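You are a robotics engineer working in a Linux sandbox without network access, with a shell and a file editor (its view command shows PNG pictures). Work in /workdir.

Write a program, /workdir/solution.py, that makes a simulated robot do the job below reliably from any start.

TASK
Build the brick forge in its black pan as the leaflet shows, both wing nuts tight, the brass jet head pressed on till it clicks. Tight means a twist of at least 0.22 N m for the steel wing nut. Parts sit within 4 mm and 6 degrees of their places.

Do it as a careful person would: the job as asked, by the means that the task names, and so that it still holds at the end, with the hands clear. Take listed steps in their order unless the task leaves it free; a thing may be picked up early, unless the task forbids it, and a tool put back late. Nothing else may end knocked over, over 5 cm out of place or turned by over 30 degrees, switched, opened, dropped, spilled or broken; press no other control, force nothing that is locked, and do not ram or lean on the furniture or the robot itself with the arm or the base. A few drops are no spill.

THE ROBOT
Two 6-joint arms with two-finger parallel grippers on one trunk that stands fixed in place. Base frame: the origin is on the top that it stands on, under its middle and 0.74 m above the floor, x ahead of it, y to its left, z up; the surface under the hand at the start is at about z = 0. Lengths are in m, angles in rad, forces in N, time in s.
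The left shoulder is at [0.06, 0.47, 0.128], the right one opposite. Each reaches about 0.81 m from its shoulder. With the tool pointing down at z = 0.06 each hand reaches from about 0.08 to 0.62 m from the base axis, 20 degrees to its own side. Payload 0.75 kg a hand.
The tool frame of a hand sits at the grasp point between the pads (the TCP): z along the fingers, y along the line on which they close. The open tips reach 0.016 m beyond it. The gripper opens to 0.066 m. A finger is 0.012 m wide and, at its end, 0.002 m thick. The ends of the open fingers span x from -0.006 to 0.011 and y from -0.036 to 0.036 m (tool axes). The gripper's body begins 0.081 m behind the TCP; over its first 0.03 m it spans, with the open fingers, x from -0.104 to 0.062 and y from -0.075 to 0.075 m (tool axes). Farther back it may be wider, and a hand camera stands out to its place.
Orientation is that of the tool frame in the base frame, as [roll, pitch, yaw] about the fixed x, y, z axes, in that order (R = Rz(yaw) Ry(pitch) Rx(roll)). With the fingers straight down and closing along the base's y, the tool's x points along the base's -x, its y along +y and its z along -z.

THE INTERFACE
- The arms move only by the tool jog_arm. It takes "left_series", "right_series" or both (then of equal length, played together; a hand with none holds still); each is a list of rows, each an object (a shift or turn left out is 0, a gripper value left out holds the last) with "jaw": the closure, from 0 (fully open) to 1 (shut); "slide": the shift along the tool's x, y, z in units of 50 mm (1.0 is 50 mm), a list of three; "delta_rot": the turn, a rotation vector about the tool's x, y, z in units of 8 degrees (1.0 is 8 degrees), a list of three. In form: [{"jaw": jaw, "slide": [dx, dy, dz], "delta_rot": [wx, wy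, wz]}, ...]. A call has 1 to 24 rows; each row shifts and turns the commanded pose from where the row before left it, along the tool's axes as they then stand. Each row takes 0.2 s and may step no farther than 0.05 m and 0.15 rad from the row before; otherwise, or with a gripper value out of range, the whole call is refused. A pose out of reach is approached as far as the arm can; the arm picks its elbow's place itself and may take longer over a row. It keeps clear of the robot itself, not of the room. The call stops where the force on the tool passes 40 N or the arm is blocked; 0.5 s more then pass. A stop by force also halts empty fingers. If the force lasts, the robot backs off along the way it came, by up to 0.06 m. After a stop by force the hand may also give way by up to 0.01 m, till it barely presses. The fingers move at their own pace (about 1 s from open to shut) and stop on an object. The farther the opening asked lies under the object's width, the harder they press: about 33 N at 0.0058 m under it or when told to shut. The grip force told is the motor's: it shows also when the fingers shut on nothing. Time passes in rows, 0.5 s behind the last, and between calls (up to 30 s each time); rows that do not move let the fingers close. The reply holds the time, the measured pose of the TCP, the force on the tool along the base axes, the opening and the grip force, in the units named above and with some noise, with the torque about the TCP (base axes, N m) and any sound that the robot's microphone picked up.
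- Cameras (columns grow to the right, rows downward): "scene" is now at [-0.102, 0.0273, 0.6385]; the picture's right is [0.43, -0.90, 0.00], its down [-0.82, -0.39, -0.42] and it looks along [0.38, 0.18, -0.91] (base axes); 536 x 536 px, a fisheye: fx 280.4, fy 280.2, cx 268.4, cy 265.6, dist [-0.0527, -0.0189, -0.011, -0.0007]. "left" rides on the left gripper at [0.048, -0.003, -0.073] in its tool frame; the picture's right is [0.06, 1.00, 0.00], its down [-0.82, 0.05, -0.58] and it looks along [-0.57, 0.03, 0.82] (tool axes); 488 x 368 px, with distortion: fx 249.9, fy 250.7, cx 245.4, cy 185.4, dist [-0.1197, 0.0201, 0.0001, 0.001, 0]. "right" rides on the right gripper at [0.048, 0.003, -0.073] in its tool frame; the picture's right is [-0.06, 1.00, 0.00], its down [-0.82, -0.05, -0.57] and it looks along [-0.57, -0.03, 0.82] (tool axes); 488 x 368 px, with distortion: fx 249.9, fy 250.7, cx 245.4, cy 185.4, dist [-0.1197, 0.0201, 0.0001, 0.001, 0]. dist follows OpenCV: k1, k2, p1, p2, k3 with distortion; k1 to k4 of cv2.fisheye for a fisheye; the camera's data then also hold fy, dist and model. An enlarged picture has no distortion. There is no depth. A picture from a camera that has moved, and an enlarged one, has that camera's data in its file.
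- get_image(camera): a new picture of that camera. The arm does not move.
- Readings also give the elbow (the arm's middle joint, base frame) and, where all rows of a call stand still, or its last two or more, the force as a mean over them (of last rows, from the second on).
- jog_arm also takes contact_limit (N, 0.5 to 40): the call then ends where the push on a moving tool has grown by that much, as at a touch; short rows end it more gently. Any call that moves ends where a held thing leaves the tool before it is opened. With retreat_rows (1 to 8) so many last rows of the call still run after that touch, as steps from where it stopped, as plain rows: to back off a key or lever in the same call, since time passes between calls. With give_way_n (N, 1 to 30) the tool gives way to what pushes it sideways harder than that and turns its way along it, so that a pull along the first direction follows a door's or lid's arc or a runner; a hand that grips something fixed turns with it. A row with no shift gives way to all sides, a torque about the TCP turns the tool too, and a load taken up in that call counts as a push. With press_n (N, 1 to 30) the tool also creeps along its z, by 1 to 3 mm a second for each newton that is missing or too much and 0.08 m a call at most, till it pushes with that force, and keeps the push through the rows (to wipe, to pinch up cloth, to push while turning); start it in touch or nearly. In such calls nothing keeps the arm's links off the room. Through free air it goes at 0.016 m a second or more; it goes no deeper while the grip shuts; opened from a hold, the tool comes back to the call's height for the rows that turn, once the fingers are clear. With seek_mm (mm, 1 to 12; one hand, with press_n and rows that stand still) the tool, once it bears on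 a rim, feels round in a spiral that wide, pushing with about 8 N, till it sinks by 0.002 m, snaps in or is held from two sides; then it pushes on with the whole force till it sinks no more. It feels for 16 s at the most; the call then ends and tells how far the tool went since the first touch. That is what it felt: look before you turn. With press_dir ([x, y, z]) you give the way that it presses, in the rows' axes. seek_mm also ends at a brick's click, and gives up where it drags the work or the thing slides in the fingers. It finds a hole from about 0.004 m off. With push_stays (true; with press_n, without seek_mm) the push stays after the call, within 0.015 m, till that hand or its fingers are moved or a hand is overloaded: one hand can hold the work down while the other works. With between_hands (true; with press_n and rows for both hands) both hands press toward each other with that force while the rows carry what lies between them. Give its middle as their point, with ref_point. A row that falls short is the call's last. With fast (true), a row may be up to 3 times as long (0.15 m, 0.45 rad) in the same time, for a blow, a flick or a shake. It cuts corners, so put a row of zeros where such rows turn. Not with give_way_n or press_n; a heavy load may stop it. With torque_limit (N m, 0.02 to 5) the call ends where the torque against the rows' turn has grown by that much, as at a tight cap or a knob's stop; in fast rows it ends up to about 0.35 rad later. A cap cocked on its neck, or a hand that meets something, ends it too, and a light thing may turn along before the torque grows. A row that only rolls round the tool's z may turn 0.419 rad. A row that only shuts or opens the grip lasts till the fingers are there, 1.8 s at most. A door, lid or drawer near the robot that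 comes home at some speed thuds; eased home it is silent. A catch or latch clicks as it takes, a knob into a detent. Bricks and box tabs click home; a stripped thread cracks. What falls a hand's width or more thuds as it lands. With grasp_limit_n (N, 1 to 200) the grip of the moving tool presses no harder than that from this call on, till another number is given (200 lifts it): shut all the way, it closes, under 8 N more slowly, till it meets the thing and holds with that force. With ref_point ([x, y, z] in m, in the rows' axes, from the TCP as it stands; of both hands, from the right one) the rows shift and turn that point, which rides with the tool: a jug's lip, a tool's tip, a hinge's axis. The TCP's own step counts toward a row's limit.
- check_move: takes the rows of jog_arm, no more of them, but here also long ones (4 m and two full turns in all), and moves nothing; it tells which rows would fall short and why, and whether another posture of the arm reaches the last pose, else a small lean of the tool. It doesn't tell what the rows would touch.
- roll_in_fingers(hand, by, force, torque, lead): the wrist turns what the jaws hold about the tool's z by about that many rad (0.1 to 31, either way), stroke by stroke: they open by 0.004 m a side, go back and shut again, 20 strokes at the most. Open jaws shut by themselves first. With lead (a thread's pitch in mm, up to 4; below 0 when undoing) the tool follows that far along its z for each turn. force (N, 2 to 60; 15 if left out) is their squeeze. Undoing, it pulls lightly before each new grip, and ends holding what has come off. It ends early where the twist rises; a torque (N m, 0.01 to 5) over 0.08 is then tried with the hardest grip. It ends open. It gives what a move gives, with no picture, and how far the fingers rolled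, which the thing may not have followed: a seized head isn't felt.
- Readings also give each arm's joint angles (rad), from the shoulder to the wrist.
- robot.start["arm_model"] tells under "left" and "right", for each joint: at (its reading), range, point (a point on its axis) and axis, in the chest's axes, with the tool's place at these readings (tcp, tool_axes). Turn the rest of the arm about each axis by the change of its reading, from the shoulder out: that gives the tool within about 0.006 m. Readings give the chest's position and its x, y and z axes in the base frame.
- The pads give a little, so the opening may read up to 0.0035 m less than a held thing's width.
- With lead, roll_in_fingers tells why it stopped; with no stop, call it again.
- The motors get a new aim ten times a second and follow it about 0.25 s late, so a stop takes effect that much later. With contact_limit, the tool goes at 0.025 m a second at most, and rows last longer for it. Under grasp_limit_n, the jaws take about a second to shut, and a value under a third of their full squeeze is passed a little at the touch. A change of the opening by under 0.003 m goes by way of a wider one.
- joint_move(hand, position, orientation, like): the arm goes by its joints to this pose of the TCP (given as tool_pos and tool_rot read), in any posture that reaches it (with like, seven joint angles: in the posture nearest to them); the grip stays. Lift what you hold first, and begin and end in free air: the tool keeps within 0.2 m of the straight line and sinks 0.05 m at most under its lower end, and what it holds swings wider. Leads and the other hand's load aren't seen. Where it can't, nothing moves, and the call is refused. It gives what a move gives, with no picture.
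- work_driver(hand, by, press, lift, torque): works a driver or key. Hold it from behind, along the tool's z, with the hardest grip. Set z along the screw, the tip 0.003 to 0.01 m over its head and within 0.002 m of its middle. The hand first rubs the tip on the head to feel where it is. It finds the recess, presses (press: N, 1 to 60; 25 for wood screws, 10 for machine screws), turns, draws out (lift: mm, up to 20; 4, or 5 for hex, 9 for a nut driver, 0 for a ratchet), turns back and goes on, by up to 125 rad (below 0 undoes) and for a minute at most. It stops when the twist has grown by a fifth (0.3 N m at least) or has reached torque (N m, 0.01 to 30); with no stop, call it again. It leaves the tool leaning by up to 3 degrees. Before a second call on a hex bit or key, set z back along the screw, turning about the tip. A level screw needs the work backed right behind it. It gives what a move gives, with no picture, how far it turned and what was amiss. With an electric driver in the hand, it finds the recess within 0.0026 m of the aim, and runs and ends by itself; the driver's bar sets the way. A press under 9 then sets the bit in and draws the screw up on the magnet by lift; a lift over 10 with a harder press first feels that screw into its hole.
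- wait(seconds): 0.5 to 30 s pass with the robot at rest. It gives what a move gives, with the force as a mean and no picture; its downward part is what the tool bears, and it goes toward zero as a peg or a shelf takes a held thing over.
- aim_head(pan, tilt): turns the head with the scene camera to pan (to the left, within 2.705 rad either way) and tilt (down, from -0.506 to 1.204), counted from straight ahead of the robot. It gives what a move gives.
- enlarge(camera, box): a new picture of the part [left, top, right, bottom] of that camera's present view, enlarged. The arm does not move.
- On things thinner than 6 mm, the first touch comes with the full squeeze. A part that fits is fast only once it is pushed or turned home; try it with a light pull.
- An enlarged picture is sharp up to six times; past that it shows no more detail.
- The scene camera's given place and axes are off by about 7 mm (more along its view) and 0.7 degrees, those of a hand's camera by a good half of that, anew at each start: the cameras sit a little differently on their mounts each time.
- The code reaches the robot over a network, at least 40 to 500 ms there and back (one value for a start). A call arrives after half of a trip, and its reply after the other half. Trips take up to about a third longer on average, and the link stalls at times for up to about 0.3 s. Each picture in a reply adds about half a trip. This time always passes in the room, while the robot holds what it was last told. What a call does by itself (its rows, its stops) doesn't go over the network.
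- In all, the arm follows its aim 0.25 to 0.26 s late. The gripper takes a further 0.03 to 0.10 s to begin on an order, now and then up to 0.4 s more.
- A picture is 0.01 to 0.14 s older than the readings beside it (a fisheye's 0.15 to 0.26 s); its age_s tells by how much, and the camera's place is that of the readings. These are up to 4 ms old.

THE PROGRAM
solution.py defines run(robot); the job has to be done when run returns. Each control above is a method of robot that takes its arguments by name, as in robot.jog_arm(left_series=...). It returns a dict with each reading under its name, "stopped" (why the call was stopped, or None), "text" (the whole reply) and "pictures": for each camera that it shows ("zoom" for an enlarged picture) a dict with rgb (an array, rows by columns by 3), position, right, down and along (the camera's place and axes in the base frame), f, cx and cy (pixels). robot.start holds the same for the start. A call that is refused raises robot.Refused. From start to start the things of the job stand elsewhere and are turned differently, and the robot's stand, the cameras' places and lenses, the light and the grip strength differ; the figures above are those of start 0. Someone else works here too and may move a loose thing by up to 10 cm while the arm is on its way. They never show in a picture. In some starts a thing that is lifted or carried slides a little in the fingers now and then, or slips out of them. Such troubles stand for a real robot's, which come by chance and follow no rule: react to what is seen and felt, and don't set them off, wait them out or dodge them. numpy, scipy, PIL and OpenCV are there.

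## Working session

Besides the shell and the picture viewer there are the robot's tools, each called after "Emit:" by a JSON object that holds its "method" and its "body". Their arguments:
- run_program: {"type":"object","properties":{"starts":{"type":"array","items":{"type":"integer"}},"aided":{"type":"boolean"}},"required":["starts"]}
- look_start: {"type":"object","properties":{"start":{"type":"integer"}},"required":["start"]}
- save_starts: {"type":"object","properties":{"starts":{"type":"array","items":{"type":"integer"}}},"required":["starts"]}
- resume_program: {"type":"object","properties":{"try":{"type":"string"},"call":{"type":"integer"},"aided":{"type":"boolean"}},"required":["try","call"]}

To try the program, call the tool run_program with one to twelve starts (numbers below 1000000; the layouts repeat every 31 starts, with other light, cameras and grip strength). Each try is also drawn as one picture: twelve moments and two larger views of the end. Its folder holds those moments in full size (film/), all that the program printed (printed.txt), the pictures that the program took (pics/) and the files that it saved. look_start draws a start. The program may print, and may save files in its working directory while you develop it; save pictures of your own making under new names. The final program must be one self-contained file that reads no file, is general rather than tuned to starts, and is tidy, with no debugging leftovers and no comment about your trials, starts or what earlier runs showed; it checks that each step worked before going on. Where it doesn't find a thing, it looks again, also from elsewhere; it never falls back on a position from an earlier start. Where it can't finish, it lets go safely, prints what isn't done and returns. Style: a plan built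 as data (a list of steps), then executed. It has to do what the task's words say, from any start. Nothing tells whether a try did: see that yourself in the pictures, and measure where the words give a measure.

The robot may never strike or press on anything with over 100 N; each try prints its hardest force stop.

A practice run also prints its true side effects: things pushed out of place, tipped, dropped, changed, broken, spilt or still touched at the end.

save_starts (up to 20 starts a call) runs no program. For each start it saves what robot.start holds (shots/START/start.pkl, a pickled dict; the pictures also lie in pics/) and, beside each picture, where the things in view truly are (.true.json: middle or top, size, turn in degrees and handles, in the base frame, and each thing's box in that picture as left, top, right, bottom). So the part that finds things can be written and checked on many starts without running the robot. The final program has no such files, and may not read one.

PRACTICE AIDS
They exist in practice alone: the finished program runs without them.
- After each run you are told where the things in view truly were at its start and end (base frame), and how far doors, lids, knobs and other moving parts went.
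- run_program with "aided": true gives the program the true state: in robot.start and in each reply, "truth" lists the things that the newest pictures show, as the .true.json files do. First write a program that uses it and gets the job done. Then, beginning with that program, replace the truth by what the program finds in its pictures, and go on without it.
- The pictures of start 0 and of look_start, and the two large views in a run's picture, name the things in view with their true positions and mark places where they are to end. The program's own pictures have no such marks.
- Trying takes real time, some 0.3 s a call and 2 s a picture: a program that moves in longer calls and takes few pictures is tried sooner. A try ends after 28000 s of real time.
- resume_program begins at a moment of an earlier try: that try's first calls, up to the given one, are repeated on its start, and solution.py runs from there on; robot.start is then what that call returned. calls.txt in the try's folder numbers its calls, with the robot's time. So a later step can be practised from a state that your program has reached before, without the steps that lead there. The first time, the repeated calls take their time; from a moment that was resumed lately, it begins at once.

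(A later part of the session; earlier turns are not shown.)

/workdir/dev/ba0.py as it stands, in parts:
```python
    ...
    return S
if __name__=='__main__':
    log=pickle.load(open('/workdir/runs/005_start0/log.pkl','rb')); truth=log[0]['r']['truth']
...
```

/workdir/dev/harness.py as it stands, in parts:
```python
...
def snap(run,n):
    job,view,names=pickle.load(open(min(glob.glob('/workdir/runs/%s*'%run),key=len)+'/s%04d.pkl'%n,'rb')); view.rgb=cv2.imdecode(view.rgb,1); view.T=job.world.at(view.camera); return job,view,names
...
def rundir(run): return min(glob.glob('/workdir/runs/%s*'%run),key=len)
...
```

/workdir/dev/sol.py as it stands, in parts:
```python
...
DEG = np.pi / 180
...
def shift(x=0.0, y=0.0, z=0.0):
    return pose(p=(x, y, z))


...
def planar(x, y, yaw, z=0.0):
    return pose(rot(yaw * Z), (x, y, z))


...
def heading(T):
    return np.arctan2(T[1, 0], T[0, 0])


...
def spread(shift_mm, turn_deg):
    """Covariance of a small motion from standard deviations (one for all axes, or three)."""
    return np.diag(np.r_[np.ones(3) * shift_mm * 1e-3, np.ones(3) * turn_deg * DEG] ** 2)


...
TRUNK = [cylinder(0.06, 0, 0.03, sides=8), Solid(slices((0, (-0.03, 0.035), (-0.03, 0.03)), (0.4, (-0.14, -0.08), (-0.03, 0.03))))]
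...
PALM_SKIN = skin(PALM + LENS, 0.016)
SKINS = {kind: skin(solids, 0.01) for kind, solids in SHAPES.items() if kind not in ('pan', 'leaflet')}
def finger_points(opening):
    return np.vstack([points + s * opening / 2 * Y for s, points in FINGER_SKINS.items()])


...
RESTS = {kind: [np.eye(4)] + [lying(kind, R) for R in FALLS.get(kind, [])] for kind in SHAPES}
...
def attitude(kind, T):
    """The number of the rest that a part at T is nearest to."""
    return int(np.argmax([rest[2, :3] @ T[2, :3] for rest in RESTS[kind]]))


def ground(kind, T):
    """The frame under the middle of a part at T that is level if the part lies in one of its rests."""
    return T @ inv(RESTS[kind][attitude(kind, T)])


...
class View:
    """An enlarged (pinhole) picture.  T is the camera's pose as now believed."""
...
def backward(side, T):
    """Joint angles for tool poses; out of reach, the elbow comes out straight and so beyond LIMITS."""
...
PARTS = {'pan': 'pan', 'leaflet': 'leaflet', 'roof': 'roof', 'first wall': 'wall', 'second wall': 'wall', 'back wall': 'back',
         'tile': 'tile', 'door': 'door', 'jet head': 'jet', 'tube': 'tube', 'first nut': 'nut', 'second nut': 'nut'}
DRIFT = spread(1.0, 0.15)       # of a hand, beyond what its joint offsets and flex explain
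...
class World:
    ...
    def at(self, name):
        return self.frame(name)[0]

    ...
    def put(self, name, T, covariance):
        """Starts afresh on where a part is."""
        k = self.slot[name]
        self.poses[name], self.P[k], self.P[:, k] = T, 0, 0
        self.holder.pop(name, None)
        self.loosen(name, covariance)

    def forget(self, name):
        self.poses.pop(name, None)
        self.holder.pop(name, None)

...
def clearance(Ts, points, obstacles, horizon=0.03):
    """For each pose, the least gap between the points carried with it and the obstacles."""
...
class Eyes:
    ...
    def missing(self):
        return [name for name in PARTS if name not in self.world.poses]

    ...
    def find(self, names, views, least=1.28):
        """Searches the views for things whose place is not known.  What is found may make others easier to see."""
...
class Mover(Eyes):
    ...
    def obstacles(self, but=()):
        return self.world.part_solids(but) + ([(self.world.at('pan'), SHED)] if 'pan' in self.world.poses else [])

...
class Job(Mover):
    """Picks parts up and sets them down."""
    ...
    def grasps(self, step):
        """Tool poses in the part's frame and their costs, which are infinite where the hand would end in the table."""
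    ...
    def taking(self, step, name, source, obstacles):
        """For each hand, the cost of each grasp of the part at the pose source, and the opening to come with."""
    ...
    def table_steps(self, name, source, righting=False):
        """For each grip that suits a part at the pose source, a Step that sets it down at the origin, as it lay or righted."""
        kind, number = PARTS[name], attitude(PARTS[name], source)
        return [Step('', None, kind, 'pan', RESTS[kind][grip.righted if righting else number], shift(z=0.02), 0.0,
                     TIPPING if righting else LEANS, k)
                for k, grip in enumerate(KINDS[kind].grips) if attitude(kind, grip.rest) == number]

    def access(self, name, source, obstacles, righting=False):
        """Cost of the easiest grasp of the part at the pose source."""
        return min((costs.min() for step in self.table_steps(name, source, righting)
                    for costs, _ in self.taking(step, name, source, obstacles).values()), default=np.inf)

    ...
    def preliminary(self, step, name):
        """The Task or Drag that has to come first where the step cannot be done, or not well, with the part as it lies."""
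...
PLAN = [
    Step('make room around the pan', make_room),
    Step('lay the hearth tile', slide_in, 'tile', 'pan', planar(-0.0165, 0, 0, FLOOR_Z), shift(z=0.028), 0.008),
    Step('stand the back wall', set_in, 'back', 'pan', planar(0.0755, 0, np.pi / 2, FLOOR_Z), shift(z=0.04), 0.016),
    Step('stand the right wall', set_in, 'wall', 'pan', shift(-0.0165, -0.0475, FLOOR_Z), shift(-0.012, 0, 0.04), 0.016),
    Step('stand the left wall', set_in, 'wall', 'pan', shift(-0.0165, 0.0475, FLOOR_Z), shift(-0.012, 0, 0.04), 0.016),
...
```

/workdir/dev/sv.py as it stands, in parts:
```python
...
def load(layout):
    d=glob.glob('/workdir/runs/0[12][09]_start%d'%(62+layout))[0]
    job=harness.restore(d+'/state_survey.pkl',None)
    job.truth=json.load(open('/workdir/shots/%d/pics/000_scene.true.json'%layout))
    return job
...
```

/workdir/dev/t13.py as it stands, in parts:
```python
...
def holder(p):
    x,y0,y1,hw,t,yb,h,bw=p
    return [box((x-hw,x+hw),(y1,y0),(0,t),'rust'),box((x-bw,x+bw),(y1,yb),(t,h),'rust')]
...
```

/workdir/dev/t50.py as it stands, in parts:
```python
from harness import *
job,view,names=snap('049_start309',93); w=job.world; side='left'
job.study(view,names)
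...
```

View /tmp/a.png

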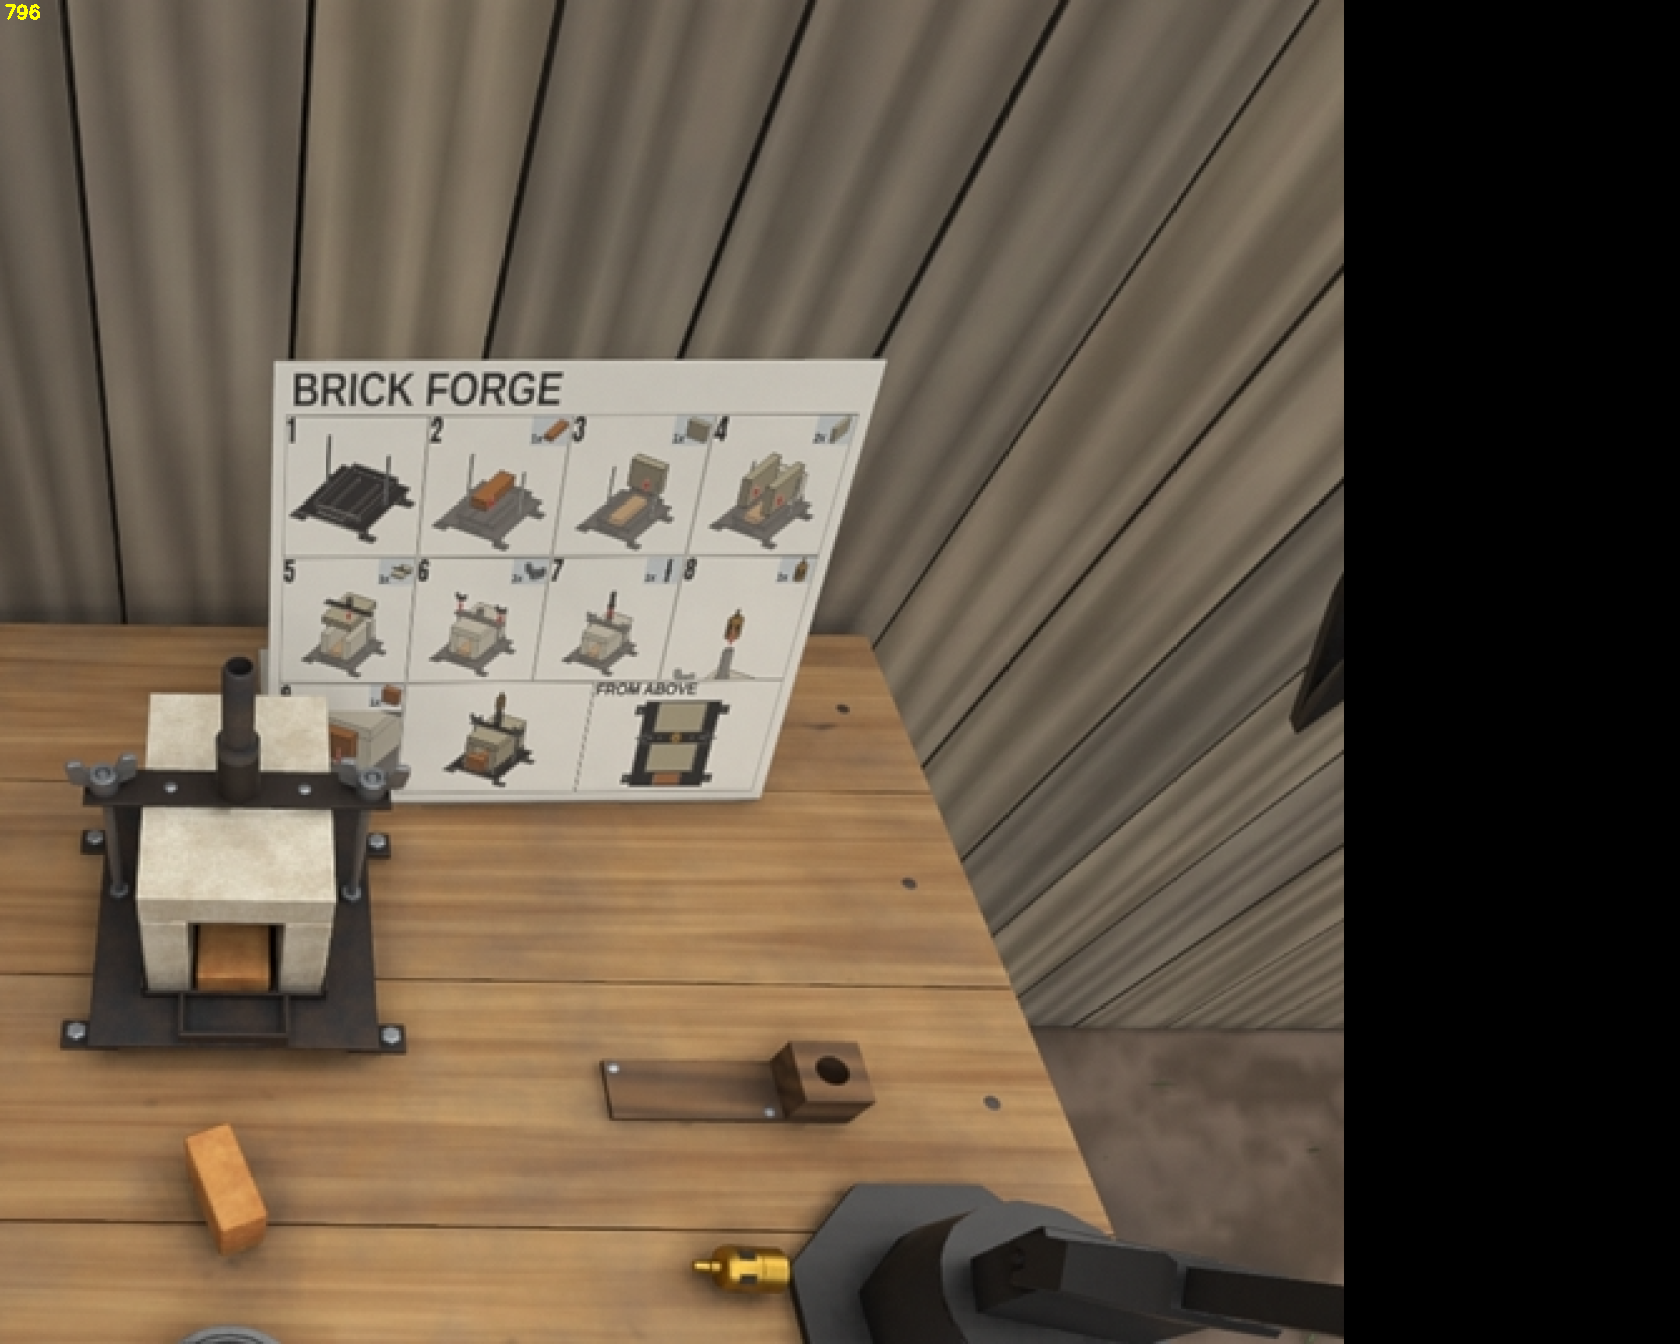

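```bash
cd /workdir/dev; tail -62 ../runs/059_start338/calls.txt | awk '{printf "%s:%s:%s ",$1,$2,$4}'; echo; sed -n 40,68p harness.py; cat > t60.py <<'EOF'
from harness import *
np.set_printoptions(precision=3,suppress=True)
def scene(T,name='jet head'):
    job,view,names=snap('049_start309',93); w=job.world
    for n in list(w.poses):
        if n!='pan':
            w.holder.pop(n,None); w.forget(n)
    w.put('pan',planar(.387,0,0),spread(1,1)); fr=dict(pan=w.at('pan')); job.placed=['pan']
    for st in sol.PLAN:
        if st.lead is not None and st.kind not in (PARTS[name],'jet','door'):
            n=[n for n in PARTS if PARTS[n]==st.kind and n not in w.poses][0]; fr[st.kind]=fr[st.base]@st.place; w.put(n,fr[st.kind],spread(1,1)); job.placed.append(n)
    w.put('door',planar(.143,.004,-158*DEG),spread(1,1)); w.put(name,T,spread(1,1))
    job.barred=lambda side,T: False
    return job
if __name__=='__main__':
    job=scene(planar(.099,-.328,87*DEG)@RESTS['jet'][1]); w=job.world; name='jet head'; print(w.at(name))
    ob=job.obstacles([name]); src=w.at(name)
    for r in (False,True):
        for st in job.table_steps(name,src,r):
            tools,c=job.grasps(st)
            for side,(costs,_) in job.taking(st,name,src,ob).items(): print(r,side,costs)
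            for T,cc in zip(src@tools,c):
                if np.isfinite(cc): print('   ',T[:3,2],T[:3,0],'gap',clearance(T[None],finger_points(.038),ob),clearance(T[None],PALM_SKIN,ob),backward('right',T),backward('left',T)[2].round(2))
    t=time.time(); task=job.preliminary(sol.PLAN[-2],name); print(task and task[:4],time.time()-t)
EOF
python t60.py
```

```text
679:1106.3:enlarge 680:1108.1:jog_arm 681:1108.4:enlarge 682:1110.2:jog_arm 683:1110.6:enlarge 684:1112.4:jog_arm 685:1113.7:wait 686:1115.4:jog_arm 687:1115.8:enlarge 688:1116.2:enlarge 689:1118.6:jog_arm 690:1124.3:jog_arm 691:1129.5:jog_arm 692:1130.5:jog_arm 693:1130.9:enlarge 694:1131.5:enlarge 695:1133.3:jog_arm 696:1134.7:jog_arm 697:1135.8:jog_arm 698:1136.9:jog_arm 699:1137.2:enlarge 700:1137.7:enlarge 701:1139.6:jog_arm 702:1140.6:jog_arm 703:1141.7:jog_arm 704:1142.7:jog_arm 705:1144.3:jog_arm 706:1148.4:jog_arm 707:1149.5:jog_arm 708:1150.8:jog_arm 709:1152.2:wait 710:1154.4:jog_arm 711:1154.8:enlarge 712:1155.3:enlarge 713:1157.5:wait 714:1159.0:wait 715:1160.4:jog_arm 716:1162.4:jog_arm 717:1167.2:jog_arm 718:1168.2:jog_arm 719:1168.6:enlarge 720:1170.2:wait 721:1171.6:wait 722:1171.9:enlarge 723:1173.6:wait 724:1174.9:wait 725:1175.3:enlarge 726:1177.0:wait 727:1178.3:wait 728:1178.7:enlarge 729:1180.4:wait 730:1181.7:wait 731:1182.1:enlarge 732:1183.8:wait 733:1185.2:wait 734:1185.5:enlarge 735:1187.2:wait 736:1188.5:wait 737:1188.8:enlarge 738:1190.5:wait 739:1191.9:wait 740:1192.2:enlarge 
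        log('  mv',s.side,len(qs),'err',e.round(1).tolist(),'F',s.force.tolist(),'' if free else 'contact'); return r
    Arm.follow=follow2
def snapshot(job,view,names):
    r=job.robot; attach(job,None); rgb=view.rgb; lens=job.lens; job.lens={k:v for k,v in lens.items() if k!='rgb'}
    view.rgb=cv2.imencode('.jpg',rgb,[cv2.IMWRITE_JPEG_QUALITY,98,cv2.IMWRITE_JPEG_SAMPLING_FACTOR,cv2.IMWRITE_JPEG_SAMPLING_FACTOR_444])[1]
    pickle.dump((job,view,names),open('s%04d.pkl'%Log.n,'wb')); view.rgb=rgb; attach(job,r)
def snap(run,n):
    job,view,names=pickle.load(open(min(glob.glob('/workdir/runs/%s*'%run),key=len)+'/s%04d.pkl'%n,'rb')); view.rgb=cv2.imdecode(view.rgb,1); view.T=job.world.at(view.camera); return job,view,names
def checkpoint(job,tag):
    r=job.robot; attach(job,None)
    pickle.dump((job,Log.n),open('state_%s.pkl'%tag,'wb')); attach(job,r); log('CHECKPOINT',tag)
def attach(job,r):
    job.robot=job.world.robot=r
    for a in job.arms.values(): a.robot=r; a.reply={k:v for k,v in a.reply.items() if k!='pictures'}
def restore(path,r):
    job,Log.n=pickle.load(open(path,'rb')); attach(job,r); return job
def guarded(f):
    def run(robot):
        t=time.process_time(); t0=time.strftime('%H:%M:%S')
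        try: f(Wrap(robot))
        except SystemError: pass
        except Exception: log(traceback.format_exc()); builtins.print(traceback.format_exc()[-600:])
        pickle.dump((Log.recs,getattr(Log,'moves',None)),open('recs.pkl','wb')); builtins.print('cpu %.0f sim %.0f calls %d wall %s-%s'%(time.process_time()-t,Log.t,Log.n,t0,time.strftime('%H:%M:%S')))
    return run
def aided_start(robot):
    job=Job(robot); w=job.world
    put_truth(w,robot.start['truth'])
    return job

[[ 0.    -0.999  0.052  0.098]
 [ 0.     0.052  0.999 -0.355]
 [-1.     0.     0.     0.015]
 [ 0.     0.     0.     1.   ]]
False left [inf inf inf inf inf inf inf inf inf inf inf inf inf inf inf inf inf inf inf inf]
False right [1.248   inf   inf   inf   inf   inf   inf 1.062 1.271 1.393   inf   inf   inf   inf   inf   inf   inf   inf   inf   inf]
    [ 0.  0. -1.] [-0.052 -0.999 -0.   ] gap [0.014] [0.01] [ 1.303 -0.42   2.763  0.     0.798 -0.216] 0.2
    [ 0.009  0.173 -0.985] [-0.052 -0.983 -0.174] gap [0.012] [-0.005] [ 1.237 -0.574  2.862  0.076  0.687 -0.336] 0.2
    [ 0.018  0.342 -0.94 ] [-0.049 -0.938 -0.342] gap [0.009] [-0.017] [ 1.123 -0.726  2.962  0.237  0.595 -0.572] 0.2
    [ 0.024  0.453 -0.891] [-0.047 -0.89  -0.454] gap [0.006] [-0.023] [ 0.982 -0.826  3.032  0.445  0.568 -0.869] 0.2
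    [ 0.029  0.558 -0.829] [-0.043 -0.828 -0.559] gap [0.004] [-0.029] [ 0.741 -0.901  3.099  0.732  0.627 -1.313] 0.2
    [ 0.034  0.655 -0.755] [-0.039 -0.754 -0.656] gap [0.] [-0.038] [ 0.329 -0.889  3.162  0.969  0.831 -1.858] 0.2
    [ 0.039  0.742 -0.669] [-0.035 -0.668 -0.743] gap [-0.004] [-0.054] [-0.203 -0.633  3.208  1.018  1.042 -2.48 ] 0.2
    [-0.014 -0.258 -0.966] [-0.051 -0.965  0.259] gap [0.017] [0.028] [ 1.359 -0.204  2.615 -0.049  0.989 -0.127] 0.2
    [-0.024 -0.453 -0.891] [-0.047 -0.89   0.454] gap [0.014] [0.03] [ 1.385 -0.032  2.503 -0.067  1.139 -0.091] 0.2
    [-0.029 -0.558 -0.829] [-0.043 -0.828  0.559] gap [0.013] [0.03] [ 1.396  0.066  2.441 -0.073  1.225 -0.077] 0.2
    [-0. -0. -1.] [ 0.052  0.999 -0.   ] gap [0.014] [-0.048] [ 1.303 -0.42   2.763 -0.     0.798  2.926] 0.2
    [-0.009 -0.173 -0.985] [ 0.052  0.983 -0.174] gap [0.017] [-0.027] [ 1.344 -0.28   2.662 -0.038  0.931  2.992] 0.2
    [-0.018 -0.342 -0.94 ] [ 0.049  0.938 -0.342] gap [0.019] [-0.011] [ 1.371 -0.139  2.565 -0.058  1.062  3.031] 0.2
    [-0.024 -0.453 -0.891] [ 0.047  0.89  -0.454] gap [0.019] [0.005] [ 1.385 -0.042  2.5   -0.066  1.151  3.049] 0.2
    [-0.029 -0.558 -0.829] [ 0.043  0.828 -0.559] gap [0.018] [0.023] [ 1.396  0.055  2.438 -0.072  1.239  3.063] 0.2
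    [-0.034 -0.655 -0.755] [ 0.039  0.754 -0.656] gap [0.017] [0.03] [ 1.404  0.151  2.378 -0.077  1.325  3.074] 0.2
    [-0.039 -0.742 -0.669] [ 0.035  0.668 -0.743] gap [0.016] [0.03] [ 1.411  0.247  2.322 -0.081  1.409  3.083] 0.2
    [ 0.014  0.258 -0.966] [0.051 0.965 0.259] gap [0.008] [-0.071] [ 1.189 -0.643  2.915  0.144  0.626  2.706] 0.2
    [ 0.024  0.453 -0.891] [0.047 0.89  0.454] gap [0.002] [-0.068] [ 0.982 -0.808  3.038  0.463  0.546  2.252] 0.2
    [ 0.029  0.558 -0.829] [0.043 0.828 0.559] gap [-0.001] [-0.066] [ 0.741 -0.872  3.108  0.768  0.6    1.784] 0.2
True left [inf inf inf inf inf inf inf inf inf inf inf inf inf inf inf inf]
True right [  inf   inf   inf   inf 1.393   inf   inf   inf   inf   inf   inf   inf   inf   inf   inf   inf]
    [-0.029 -0.558 -0.829] [-0.043 -0.828  0.559] gap [0.013] [0.03] [ 1.396  0.066  2.441 -0.073  1.225 -0.077] 0.2
    [-0.034 -0.655 -0.755] [-0.039 -0.754  0.656] gap [0.012] [0.03] [ 1.404  0.164  2.381 -0.077  1.31  -0.066] 0.2
    [-0.039 -0.742 -0.669] [-0.035 -0.668  0.743] gap [0.012] [0.03] [ 1.411  0.258  2.323 -0.081  1.397 -0.058] 0.2
    [-0.043 -0.818 -0.574] [-0.03  -0.573  0.819] gap [0.011] [0.03] [ 1.416  0.349  2.268 -0.084  1.482 -0.051] 0.2
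    [-0.039 -0.742 -0.669] [ 0.035  0.668 -0.743] gap [0.016] [0.03] [ 1.411  0.247  2.322 -0.081  1.409  3.083] 0.2
    [-0.043 -0.818 -0.574] [ 0.03   0.573 -0.819] gap [0.015] [0.03] [ 1.416  0.341  2.268 -0.084  1.491  3.09 ] 0.2
(np.float64(2.3724003773699467), 'jet head', 'right', np.float64(0.05)) 4.373705625534058
```

```bash
cd /workdir/dev; cat sv.py; sed -n 109,125p harness.py; ls ../runs/059_start338/pics/*.png | head -32 | xargs -n1 basename | tr '\n' ' '; head -62 ../runs/059_start338/calls.txt | awk '{printf "%s:%s:%s ",$1,$2,$4}'; sed -n 1,60p ../src/p4_world.py; cat ../src/p6_find.py
```

```text
from dv import *
import harness
def load(layout):
    d=glob.glob('/workdir/runs/0[12][09]_start%d'%(62+layout))[0]
    job=harness.restore(d+'/state_survey.pkl',None)
    job.truth=json.load(open('/workdir/shots/%d/pics/000_scene.true.json'%layout))
    return job
if __name__=='__main__':
    import sys
    ims=[]
    for l in map(int,sys.argv[1:]):
        ims+= [v.rgb for v in load(l).views]
    sheet(ims,3,'/tmp/a.png',1 if len(sys.argv)==2 else .6)
def rundir(run): return min(glob.glob('/workdir/runs/%s*'%run),key=len)
def recs(run):
    if run not in _recs: _recs[run]=pickle.load(open(rundir(run)+'/recs.pkl','rb'))[0]
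    return _recs[run]
def pic(run,n):
    """the View of the enlarge call n"""
    es=[r for r in recs(run) if r[1]=='enlarge']; k=[r[0] for r in es].index(n)
    f=sorted(glob.glob(rundir(run)+'/pics/*_zoom.png'),key=lambda f:int(os.path.basename(f).split('_')[0]))[k]
    p=json.load(open(f[:-3]+'json')); p['rgb']=cv2.imread(f)[...,::-1].copy(); return View(es[k][2]['camera'],p)
000_left.png 000_right.png 000_scene.png 002_scene.png 009_zoom.png 010_zoom.png 011_zoom.png 012_zoom.png 013_zoom.png 015_zoom.png 019_zoom.png 023_zoom.png 027_zoom.png 035_zoom.png 039_zoom.png 042_zoom.png 047_zoom.png 048_zoom.png 049_zoom.png 052_zoom.png 058_zoom.png 063_zoom.png 064_zoom.png 070_zoom.png 071_zoom.png 077_zoom.png 078_zoom.png 092_zoom.png 093_zoom.png 106_zoom.png 107_zoom.png 108_zoom.png 1:1.3:aim_head 2:1.6:get_image 3:2.8:joint_move 4:6.5:jog_arm 5:7.6:joint_move 6:9.3:jog_arm 7:10.4:jog_arm 8:10.7:enlarge 9:11.2:enlarge 10:11.7:enlarge 11:12.3:enlarge 12:12.8:enlarge 13:13.4:enlarge 14:47.0:jog_arm 15:48.1:jog_arm 16:48.5:enlarge 17:52.1:jog_arm 18:53.1:jog_arm 19:53.5:enlarge 20:57.2:jog_arm 21:58.2:jog_arm 22:58.5:enlarge 23:64.5:jog_arm 24:66.5:jog_arm 25:67.5:jog_arm 26:73.3:jog_arm 27:75.4:jog_arm 28:75.7:enlarge 29:79.3:jog_arm 30:80.5:jog_arm 31:80.8:enlarge 32:84.4:jog_arm 33:84.7:enlarge 34:88.6:jog_arm 35:91.5:jog_arm 36:93.4:jog_arm 37:93.8:enlarge 38:94.2:enlarge 39:95.0:enlarge 40:96.7:jog_arm 41:97.1:enlarge 42:98.9:jog_arm 43:100.1:jog_arm 44:101.2:jog_arm 45:102.2:jog_arm 46:102.5:enlarge 47:104.7:jog_arm 48:106.1:wait 49:107.7:jog_arm 50:108.0:enlarge 51:108.5:enlarge 52:111.2:jog_arm 53:116.9:jog_arm 54:118.2:jog_arm 55:120.3:jog_arm 56:120.6:enlarge 57:121.1:enlarge 58:122.6:jog_arm 59:124.0:jog_arm 60:125.1:jog_arm 61:126.2:jog_arm 62:126.5:enlarge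 # ---------------------------------------------------------------- what is believed about the world

PARTS = {'pan': 'pan', 'leaflet': 'leaflet', 'roof': 'roof', 'first wall': 'wall', 'second wall': 'wall', 'back wall': 'back',
         'tile': 'tile', 'door': 'door', 'jet head': 'jet', 'tube': 'tube', 'first nut': 'nut', 'second nut': 'nut'}
DRIFT = spread(1.0, 0.15)       # of a hand, beyond what its joint offsets and flex explain
FIT_FLOOR = spread(0.2, 0.12)   # error that all edges of one fit have in common
TIP_FLOOR = spread(0.8, 0.8)


def view_pose(picture):
    return View(None, picture).told


class World:
    """Kalman filter with six numbers for each part, camera and kind of arm error."""

    def __init__(self, robot):
        self.robot = robot
        self.arms = {side: Arm(robot, side) for side in SHOULDERS}
        self.mounts = {side: inv(forward(side, arm.q)[-1]) @ view_pose(robot.start['pictures'][side])
                       for side, arm in self.arms.items()}
        priors = {'scene': spread(np.array([7, 7, 12]), 0.7), **{name: spread(1, 1) for name in PARTS}}
        for side in self.arms:
            priors.update({(side, 'offset'): np.eye(6) * (1.3 * DEG) ** 2, (side, 'flex'): np.eye(6) * (0.12 * DEG) ** 2,
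                           (side, 'base'): spread(0.6, 0.01), (side, 'drift'): DRIFT, side: spread(3.5, 0.4)})
        self.slot = {key: slice(6 * i, 6 * i + 6) for i, key in enumerate(priors)}
        self.x, self.P = np.zeros(6 * len(priors)), np.zeros((6 * len(priors),) * 2)
        for key, prior in priors.items():
            self.P[self.slot[key], self.slot[key]] = prior
        self.poses, self.holder = {}, {}    # a held part's pose is kept in its tool's frame
        self.settled = {side: forward(side, arm.q)[-1] for side, arm in self.arms.items()}
        self.head = None

    def value(self, *key):
        return self.x[self.slot[key if len(key) > 1 else key[0]]]

    def own(self, key, block):
        J = np.zeros((6, len(self.x)))
        J[:, self.slot[key]] = block
        return J

    def age(self, side):
        """Lets the hand's drift fade and its doubt grow with the way that the hand has gone."""
        now, k = forward(side, self.arms[side].q)[-1], self.slot[side, 'drift']
        step = untwist(inv(self.settled[side]) @ now)
        keep = np.exp(-np.linalg.norm(step[:3]) / 0.4 - np.linalg.norm(step[3:]) / 4)
        self.x[k] *= keep
        self.P[k] *= keep
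        self.P[:, k] *= keep
        self.P[k, k] += (1 - keep ** 2) * DRIFT
        self.settled[side] = now

    def links(self, side):
        arm = self.arms[side]
        torque = gravity(side, arm.q, arm.load)
        return forward(side, arm.q + self.value(side, 'offset') + self.value(side, 'flex') * torque), torque

    def tool_frame(self, side):
        """The tool's true pose, and how the filter's numbers move it."""
        self.age(side)
# ---------------------------------------------------------------- finding parts by their colours

def colour_masks(F):
    """Which pixels could show which colour, from their features less those of the table."""
    bright, warm, yellow = F[..., 0], F[..., 1], F[..., 1] - 1.9 * F[..., 2]
    dark, pale = (bright < -0.4) & (warm < 0.2), (bright > -0.35) & (warm < -0.25)
    masks = dict(wood=(np.abs(warm) < 0.17) & (bright > -0.35), orange=(warm > 0.22) & (yellow < 0.3), brass=yellow > 0.25,
                 steel=warm < -0.22, iron=dark | (warm < -0.45), white=pale, paper=pale)
    return np.array([masks.get(colour, dark) for colour in COLOURS])


def samples(solids, count=160):
    """Points just inside the surface of a shape, and the numbers of their colours."""
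    step = np.sqrt(max(np.prod(np.sort(solid.half)[1:]) for solid in solids)) / 5
    rows = [(solid.middle + (point - solid.middle) * np.maximum(1 - 0.0015 / solid.half, 0), list(COLOURS).index(solid.paint))
            for solid in solids for point in solid.skin(step)]
    return tuple(map(np.array, zip(*(rows[i] for i in np.random.default_rng(0).permutation(len(rows))[:count]))))


def halo(points):
    """The corners and the middles of the edges of a box just around the points."""
    shares = np.array([u for u in itertools.product((0, 0.5, 1), repeat=3) if u.count(0.5) < 2])
    return points.min(0) - 0.007 + shares * (np.ptp(points, axis=0) + 0.014)


SAMPLES = {kind: samples(solids) for kind, solids in SHAPES.items()}


class Clues:
    """What the colours of a view tell beyond the things of the scene that are known already."""

    def __init__(self, view, scene):
        self.view, self.grid = view, np.stack(np.mgrid[1:view.size[1]:3, 1:view.size[0]:3][::-1], -1)
        self.depth, owner, expected = self.cast(scene)
        F, self.table = features(cv2.GaussianBlur(view.rgb, (0, 0), 0.7)), owner == id(TABLE[0])
        wood = F[self.table & (F[..., 1] > 0.6)]
        self.seen = colour_masks(F - (np.median(wood, 0) if len(wood) > 200 else features(COLOURS['wood'])))
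        self.seen[:, [0, -1]] = self.seen[:, :, [0, -1]] = False        # the rim stands for all beyond the picture
        self.bare = self.seen[0] & self.table
        self.votes = np.where(self.seen, 1, np.where(self.bare, -1.5, -0.3)).astype(np.float32)
        self.discount(expected, owner == 0)

    def cast(self, scene):
        return (cv2.resize(found.reshape(self.grid.shape[:2] + (-1,)).astype(float), self.view.size, interpolation=cv2.INTER_NEAREST)
                for found in self.view.cast(self.grid.reshape(-1, 2), scene))

    def discount(self, expected, anything=False):
        """Takes the votes from pixels whose colour is as expected."""
        known = colour_masks(expected - features(COLOURS['wood'])) | np.isnan(expected[..., 0]) | anything
        self.votes[self.seen & np.array([cv2.dilate(mask.astype(np.uint8), np.ones((7, 7))) for mask in known], bool)] = 0

    def add(self, T, solids):
        """Takes one more thing as known."""
        depth, _, expected = self.cast([(T, solids)])
        self.discount(np.where((depth < self.depth)[..., None], expected, features(COLOURS['wood'])))
        self.depth = np.minimum(depth, self.depth)

    def lookup(self, Ts, points):
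        """Rows and columns at which points carried with each pose would show, and whether nothing hides them."""
        cloud = apply(Ts, points)
        columns, rows = np.moveaxis(np.rint(self.view.project(cloud)).clip(0, self.view.size - 1).astype(int), -1, 0)
        return rows, columns, self.depth[rows, columns] > np.linalg.norm(cloud - self.view.T[:3, 3], axis=-1) - 0.008

    def support(self, Ts, kind, count=None):
        """For each pose, the mean vote for a thing of this kind there: 1 if all of it shows, 0 if it is hidden."""
        points, colours = (field[:count] for field in SAMPLES[kind])
        rows, columns, shown = self.lookup(Ts, points)
        votes = self.votes[colours, rows, columns] * shown
        return votes.sum(-1) / np.where(votes == 0, 0.3, 1).sum(-1)

    def vacant(self, T, kind):
        """Whether the bare table shows where this thing should hide it."""
        rows, columns, shown = self.lookup(T, SAMPLES[kind][0])
        return (self.bare[rows, columns] & shown).mean() > (0.55 if kind == 'nut' else 0.25)

    def sightings(self, kind, rest, terrain, yaws, count=4):
        """The best distinct poses, with their promise, of a thing that lies anywhere on the terrain in the attitude rest."""
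        points = apply(rest, SAMPLES[kind][0])
        feet = np.array([(0, 0, 0), *itertools.product((-0.6, 0.6), (-0.6, 0.6), (0,))]) * points.max(0)

        def laid(spots, yaw):
            Ts = pose(rot(yaw * Z), spots)
            return pose(p=-terrain.headroom(Ts, feet)[:, None] * Z) @ Ts @ rest

        def promise(Ts, count=None):
            """Support, less a toll for the same colour all around, as in the midst of something bigger."""
            rows, columns, _ = self.lookup(Ts, around)
            support = self.support(Ts, kind, count)
            return np.where(support > (0.05 if count else 0.2), support + 1 - (self.votes[colour, rows, columns] > 0).mean(-1), 0)

        colour, around = np.bincount(SAMPLES[kind][1]).argmax(), halo(SAMPLES[kind][0])
        width = int(self.view.f * SHAPES[kind][0].reach / self.depth.min(initial=0.6, where=self.table)) + 2
        spots = np.mgrid[-0.09:0.74:0.004, -0.64:0.64:0.004, :1].reshape(3, -1).T
        middles = terrain.heights[tuple(terrain.cells(spots).T)] + min(points[:, 2].mean(), 0.02)
        pixels = self.view.project(spots + middles[:, None] * Z)
        spots, (columns, rows) = spots[self.view.inside(pixels, 0)], pixels[self.view.inside(pixels, 0)].astype(int).T
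        spots = spots[cv2.blur(self.votes[colour].clip(0), (width, width))[rows, columns] > 0.06]
        rough = np.max([promise(laid(spots, yaw), 20) for yaw in yaws[::3]], 0)
        spots = spots[np.argsort(-rough)[:min(400, np.count_nonzero(rough))]]
        Ts = np.array([laid(spots, yaw) for yaw in yaws])
        scores, Ts, found = np.ravel([promise(row) for row in Ts]), Ts.reshape(-1, 4, 4), []
        while len(found) < count and scores.any():
            best = Ts[scores.argmax()]
            found.append((scores.max(), best))
            turned = np.abs((Ts @ inv(rest))[:, :3, 0] @ (best @ inv(rest))[:3, 1])
            scores[(np.linalg.norm(Ts[:, :3, 3] - best[:3, 3], axis=1) < 0.012) & (turned < 0.3)] = 0
        return found
```

```bash
cd /workdir/dev; cat > t61.py <<'EOF'
from t60 import *
def loadp(run,n,cam='zoom'):
    f=rundir(run)+'/pics/%03d_%s.'%(n,cam); p=json.load(open(f+'json')); p['rgb']=cv2.imread(f+'png')[...,::-1].copy(); return p
def survey(run,ns):
    class R: start=pickle.load(open(glob.glob('/workdir/shots/*/start.pkl')[0],'rb'))
    job=Job(R); w=job.world; views=[View('scene',loadp(run,n)) for n in ns]; w.head=views[0].told
    job.find(['pan'],views); job.find(job.missing(),views,least=1.45); job.barred=lambda s,T:False; job.placed=['pan']
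    return job
if __name__=='__main__':
    job=survey('059_start338',(9,10,11,12,13,15)); w=job.world
    for n in w.poses: print(n,attitude(PARTS[n],w.at(n)),ground(PARTS[n],w.at(n))[:3,3],round(heading(ground(PARTS[n],w.at(n)))/DEG))
    name='jet head'; T=w.at(name); print(job.access(name,T,job.obstacles([name])))
    for dy in (0.01,0.005,0,-0.005,-0.01,-0.015,-0.02):
        j=scene(planar(.099,-.328+dy,87*DEG)@RESTS['jet'][1]); print(dy,j.access(name,j.world.at(name),j.obstacles([name])))
    for dz in (0.005,0,-0.002,-0.004,-0.006):
        j=scene(planar(.099,-.328,87*DEG)@RESTS['jet'][1]); print(dz,j.access(name,shift(z=dz)@j.world.at(name),j.obstacles([name])))
EOF
python t61.py; sed -n 60,150p ../src/p4_world.py
```

```text
pan 0 [ 0.391 -0.007  0.   ] -1
leaflet 0 [ 0.605 -0.244 -0.   ] 1
roof 0 [ 0.337 -0.242  0.   ] 136
first wall 0 [0.184 0.369 0.   ] 13
second wall 0 [ 0.363  0.313 -0.   ] -3
back wall 0 [0.626 0.131 0.   ] 28
tile 0 [ 0.345  0.201 -0.   ] 133
door 0 [ 0.147 -0.    -0.   ] 21
jet head 1 [ 0.098 -0.351 -0.   ] -94
tube 0 [ 0.129 -0.316 -0.   ] 1
first nut 0 [ 0.183  0.156 -0.   ] 62
second nut 0 [ 0.516  0.336 -0.   ] 162
inf
0.01 0.3
0.005 0.5222979357352925
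0 1.0617993877991494
-0.005 1.0617993877991494
-0.01 1.6272629344793577
-0.015 2.37249702015587
-0.02 inf
0.005 1.0617993877991494
0 1.0617993877991494
-0.002 1.0617993877991494
-0.004 1.0617993877991494
-0.006 1.0617993877991494
        self.age(side)
        (*joints, T), torque = self.links(side)
        drift = self.value(side, 'drift') + self.value(side, 'base')
        T = pose(rot(drift[3:]) @ T[:3, :3], T[:3, 3] + drift[:3])
        S = screws(joints, 0 * Z)
        return T, (self.own((side, 'offset'), S) + self.own((side, 'flex'), S * torque)
                   + sum(self.own((side, kind), adjoint(pose(p=T[:3, 3]))) for kind in ('drift', 'base')))

    def frame(self, key):
        """Pose and Jacobian of a part or a camera."""
        if key == 'scene':
            side, local = None, self.head @ twist(self.value(key))
        elif key in self.arms:
            side, local = key, self.mounts[key] @ twist(self.value(key))
        elif key in self.poses:
            side, local = self.holder.get(key), self.poses[key]
        else:
            raise Trouble(f'the {key} is not in sight')
        parent, J = self.tool_frame(side) if side else (np.eye(4), 0)
        return parent @ local, J + self.own(key, adjoint(parent @ local))

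    def at(self, name):
        return self.frame(name)[0]

    def tool(self, side):
        return self.tool_frame(side)[0]

    def joints(self, side, T):
        """The joint readings at which the tool truly stands at T."""
        drift = self.value(side, 'drift') + self.value(side, 'base')
        q = backward(side, pose(rot(-drift[3:]) @ T[..., :3, :3], T[..., :3, 3] - drift[:3]))
        return q - self.value(side, 'offset') - self.value(side, 'flex') * gravity(side, q, self.arms[side].load)

    def update(self, H, information, pull):
        PH = self.P @ H.T
        gain = PH @ np.linalg.inv(np.eye(len(H)) + information @ H @ PH)
        self.x += gain @ pull
        self.P -= gain @ information @ PH.T
        self.P = (self.P + self.P.T) / 2
        for name in self.poses:
            self.poses[name] = self.poses[name] @ twist(self.value(name))
            self.x[self.slot[name]] = 0

    def belief(self):
        return self.x.copy(), self.P.copy(), dict(self.poses)

    def believe(self, belief):
        self.x, self.P, self.poses = (field.copy() for field in belief)

    def loosen(self, key, covariance):
        self.P[self.slot[key], self.slot[key]] += covariance

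    def put(self, name, T, covariance):
        """Starts afresh on where a part is."""
        k = self.slot[name]
        self.poses[name], self.P[k], self.P[:, k] = T, 0, 0
        self.holder.pop(name, None)
        self.loosen(name, covariance)

    def forget(self, name):
        self.poses.pop(name, None)
        self.holder.pop(name, None)

    def hand_over(self, name, side):
        """The part rides with this hand from now on, or with none."""
        T = self.at(name)
        tool, J = self.tool_frame(side or self.holder.pop(name))
        F = np.eye(len(self.x))
        F[self.slot[name]] += (-1 if side else 1) * adjoint(inv(T)) @ J
        self.P = F @ self.P @ F.T
        self.poses[name] = inv(tool) @ T if side else T
        if side:
            self.holder[name] = side

    def seat(self, name, base, place, covariance):
        """Starts afresh on where a part is, from its place on the part base."""
        B, J = self.frame(base)
        F = np.eye(len(self.x))
        F[self.slot[name]] = adjoint(inv(B @ place)) @ J
        self.put(name, B @ place, covariance)
        self.P = F @ self.P @ F.T
        self.loosen(name, covariance)

    def hand_solids(self, side, camera=None):
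        T, half = self.tool(side), self.arms[side].opening / 2
        return [(T @ shift(y=s * half), FINGERS[s]) for s in FINGERS] + [(T, PALM + (LENS if camera != side else []))]

    def arm_solids(self, side, camera=None):
        links = self.links(side)[0]
        return self.hand_solids(side, camera) + [(links[1] @ turn(Y, 0.2), LINK), (links[2], LINK)]
```

```bash
cd /workdir/dev; cat > t62.py <<'EOF'
from t61 import *
job=survey('059_start338',(9,10,11,12,13,15)); w=job.world; name='jet head'
print('gap',clearance(w.at(name)[None],SKINS['jet'],job.obstacles([name])), 'tube gap',clearance(w.at(name)[None],SKINS['jet'],[(np.eye(4),TRUNK)]))
for n in w.poses:
    if PARTS[n] in SKINS: print(n,clearance(w.at(n)[None],SKINS[PARTS[n]],[(np.eye(4),TRUNK)]),end='; ')
for n in list(w.poses):
    if n not in('pan','leaflet','door'): w.forget(n)
v=View('scene',loadp('059_start338',796)); w.head=v.told
oj=job.judge
def judge(name,T,d,c,s):
    r=oj(name,T,d,c,s); G=ground('jet',r[1]); print('  ',attitude('jet',T),G[:3,3],round(heading(G)/DEG),'%.2f'%r[0]); return r
job.judge=judge
job.find([name],[v]); G=ground('jet',w.at(name)); print(G[:3,3],heading(G)/DEG)
EOF
python t62.py; ls ../runs/059_start337/pics/*.png | wc -l; awk '{printf "%s:%s:%s ",$1,int($2),substr($4,1,3)}' ../runs/059_start337/calls.txt | tr ' ' '\n' | grep -n "joi" | tr '\n' ' '
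```

```text
gap [-0.008] tube gap [-0.008]
roof [0.03]; first wall [-0.002]; second wall [0.03]; back wall [0.03]; tile [0.03]; door [0.03]; jet head [-0.008]; tube [0.03]; first nut [0.03]; second nut [0.03];    0 [ 0.095 -0.342  0.   ] 0 1.23
   0 [ 0.094 -0.348  0.   ] 0 0.00
   0 [ 0.094 -0.324  0.   ] 0 0.00
   1 [ 0.1   -0.333 -0.   ] 86 1.65
   1 [ 0.099 -0.352 -0.   ] -93 1.57
   1 [ 0.098 -0.35   0.   ] -99 1.43
   1 [ 0.1  -0.35  0.  ] -80 1.22
[ 0.1   -0.333 -0.   ] 85.81718738884393
285
3:3:2:joi 6:6:7:joi 245:245:289:joi 330:330:383:joi 497:497:624:joi 540:540:676:joi 699:699:913:joi 725:725:947:joi 812:812:1045:joi 850:850:1094:joi 866:866:1114:joi 886:886:1141:joi 931:931:1198:joi 963:963:1231:joi 
```

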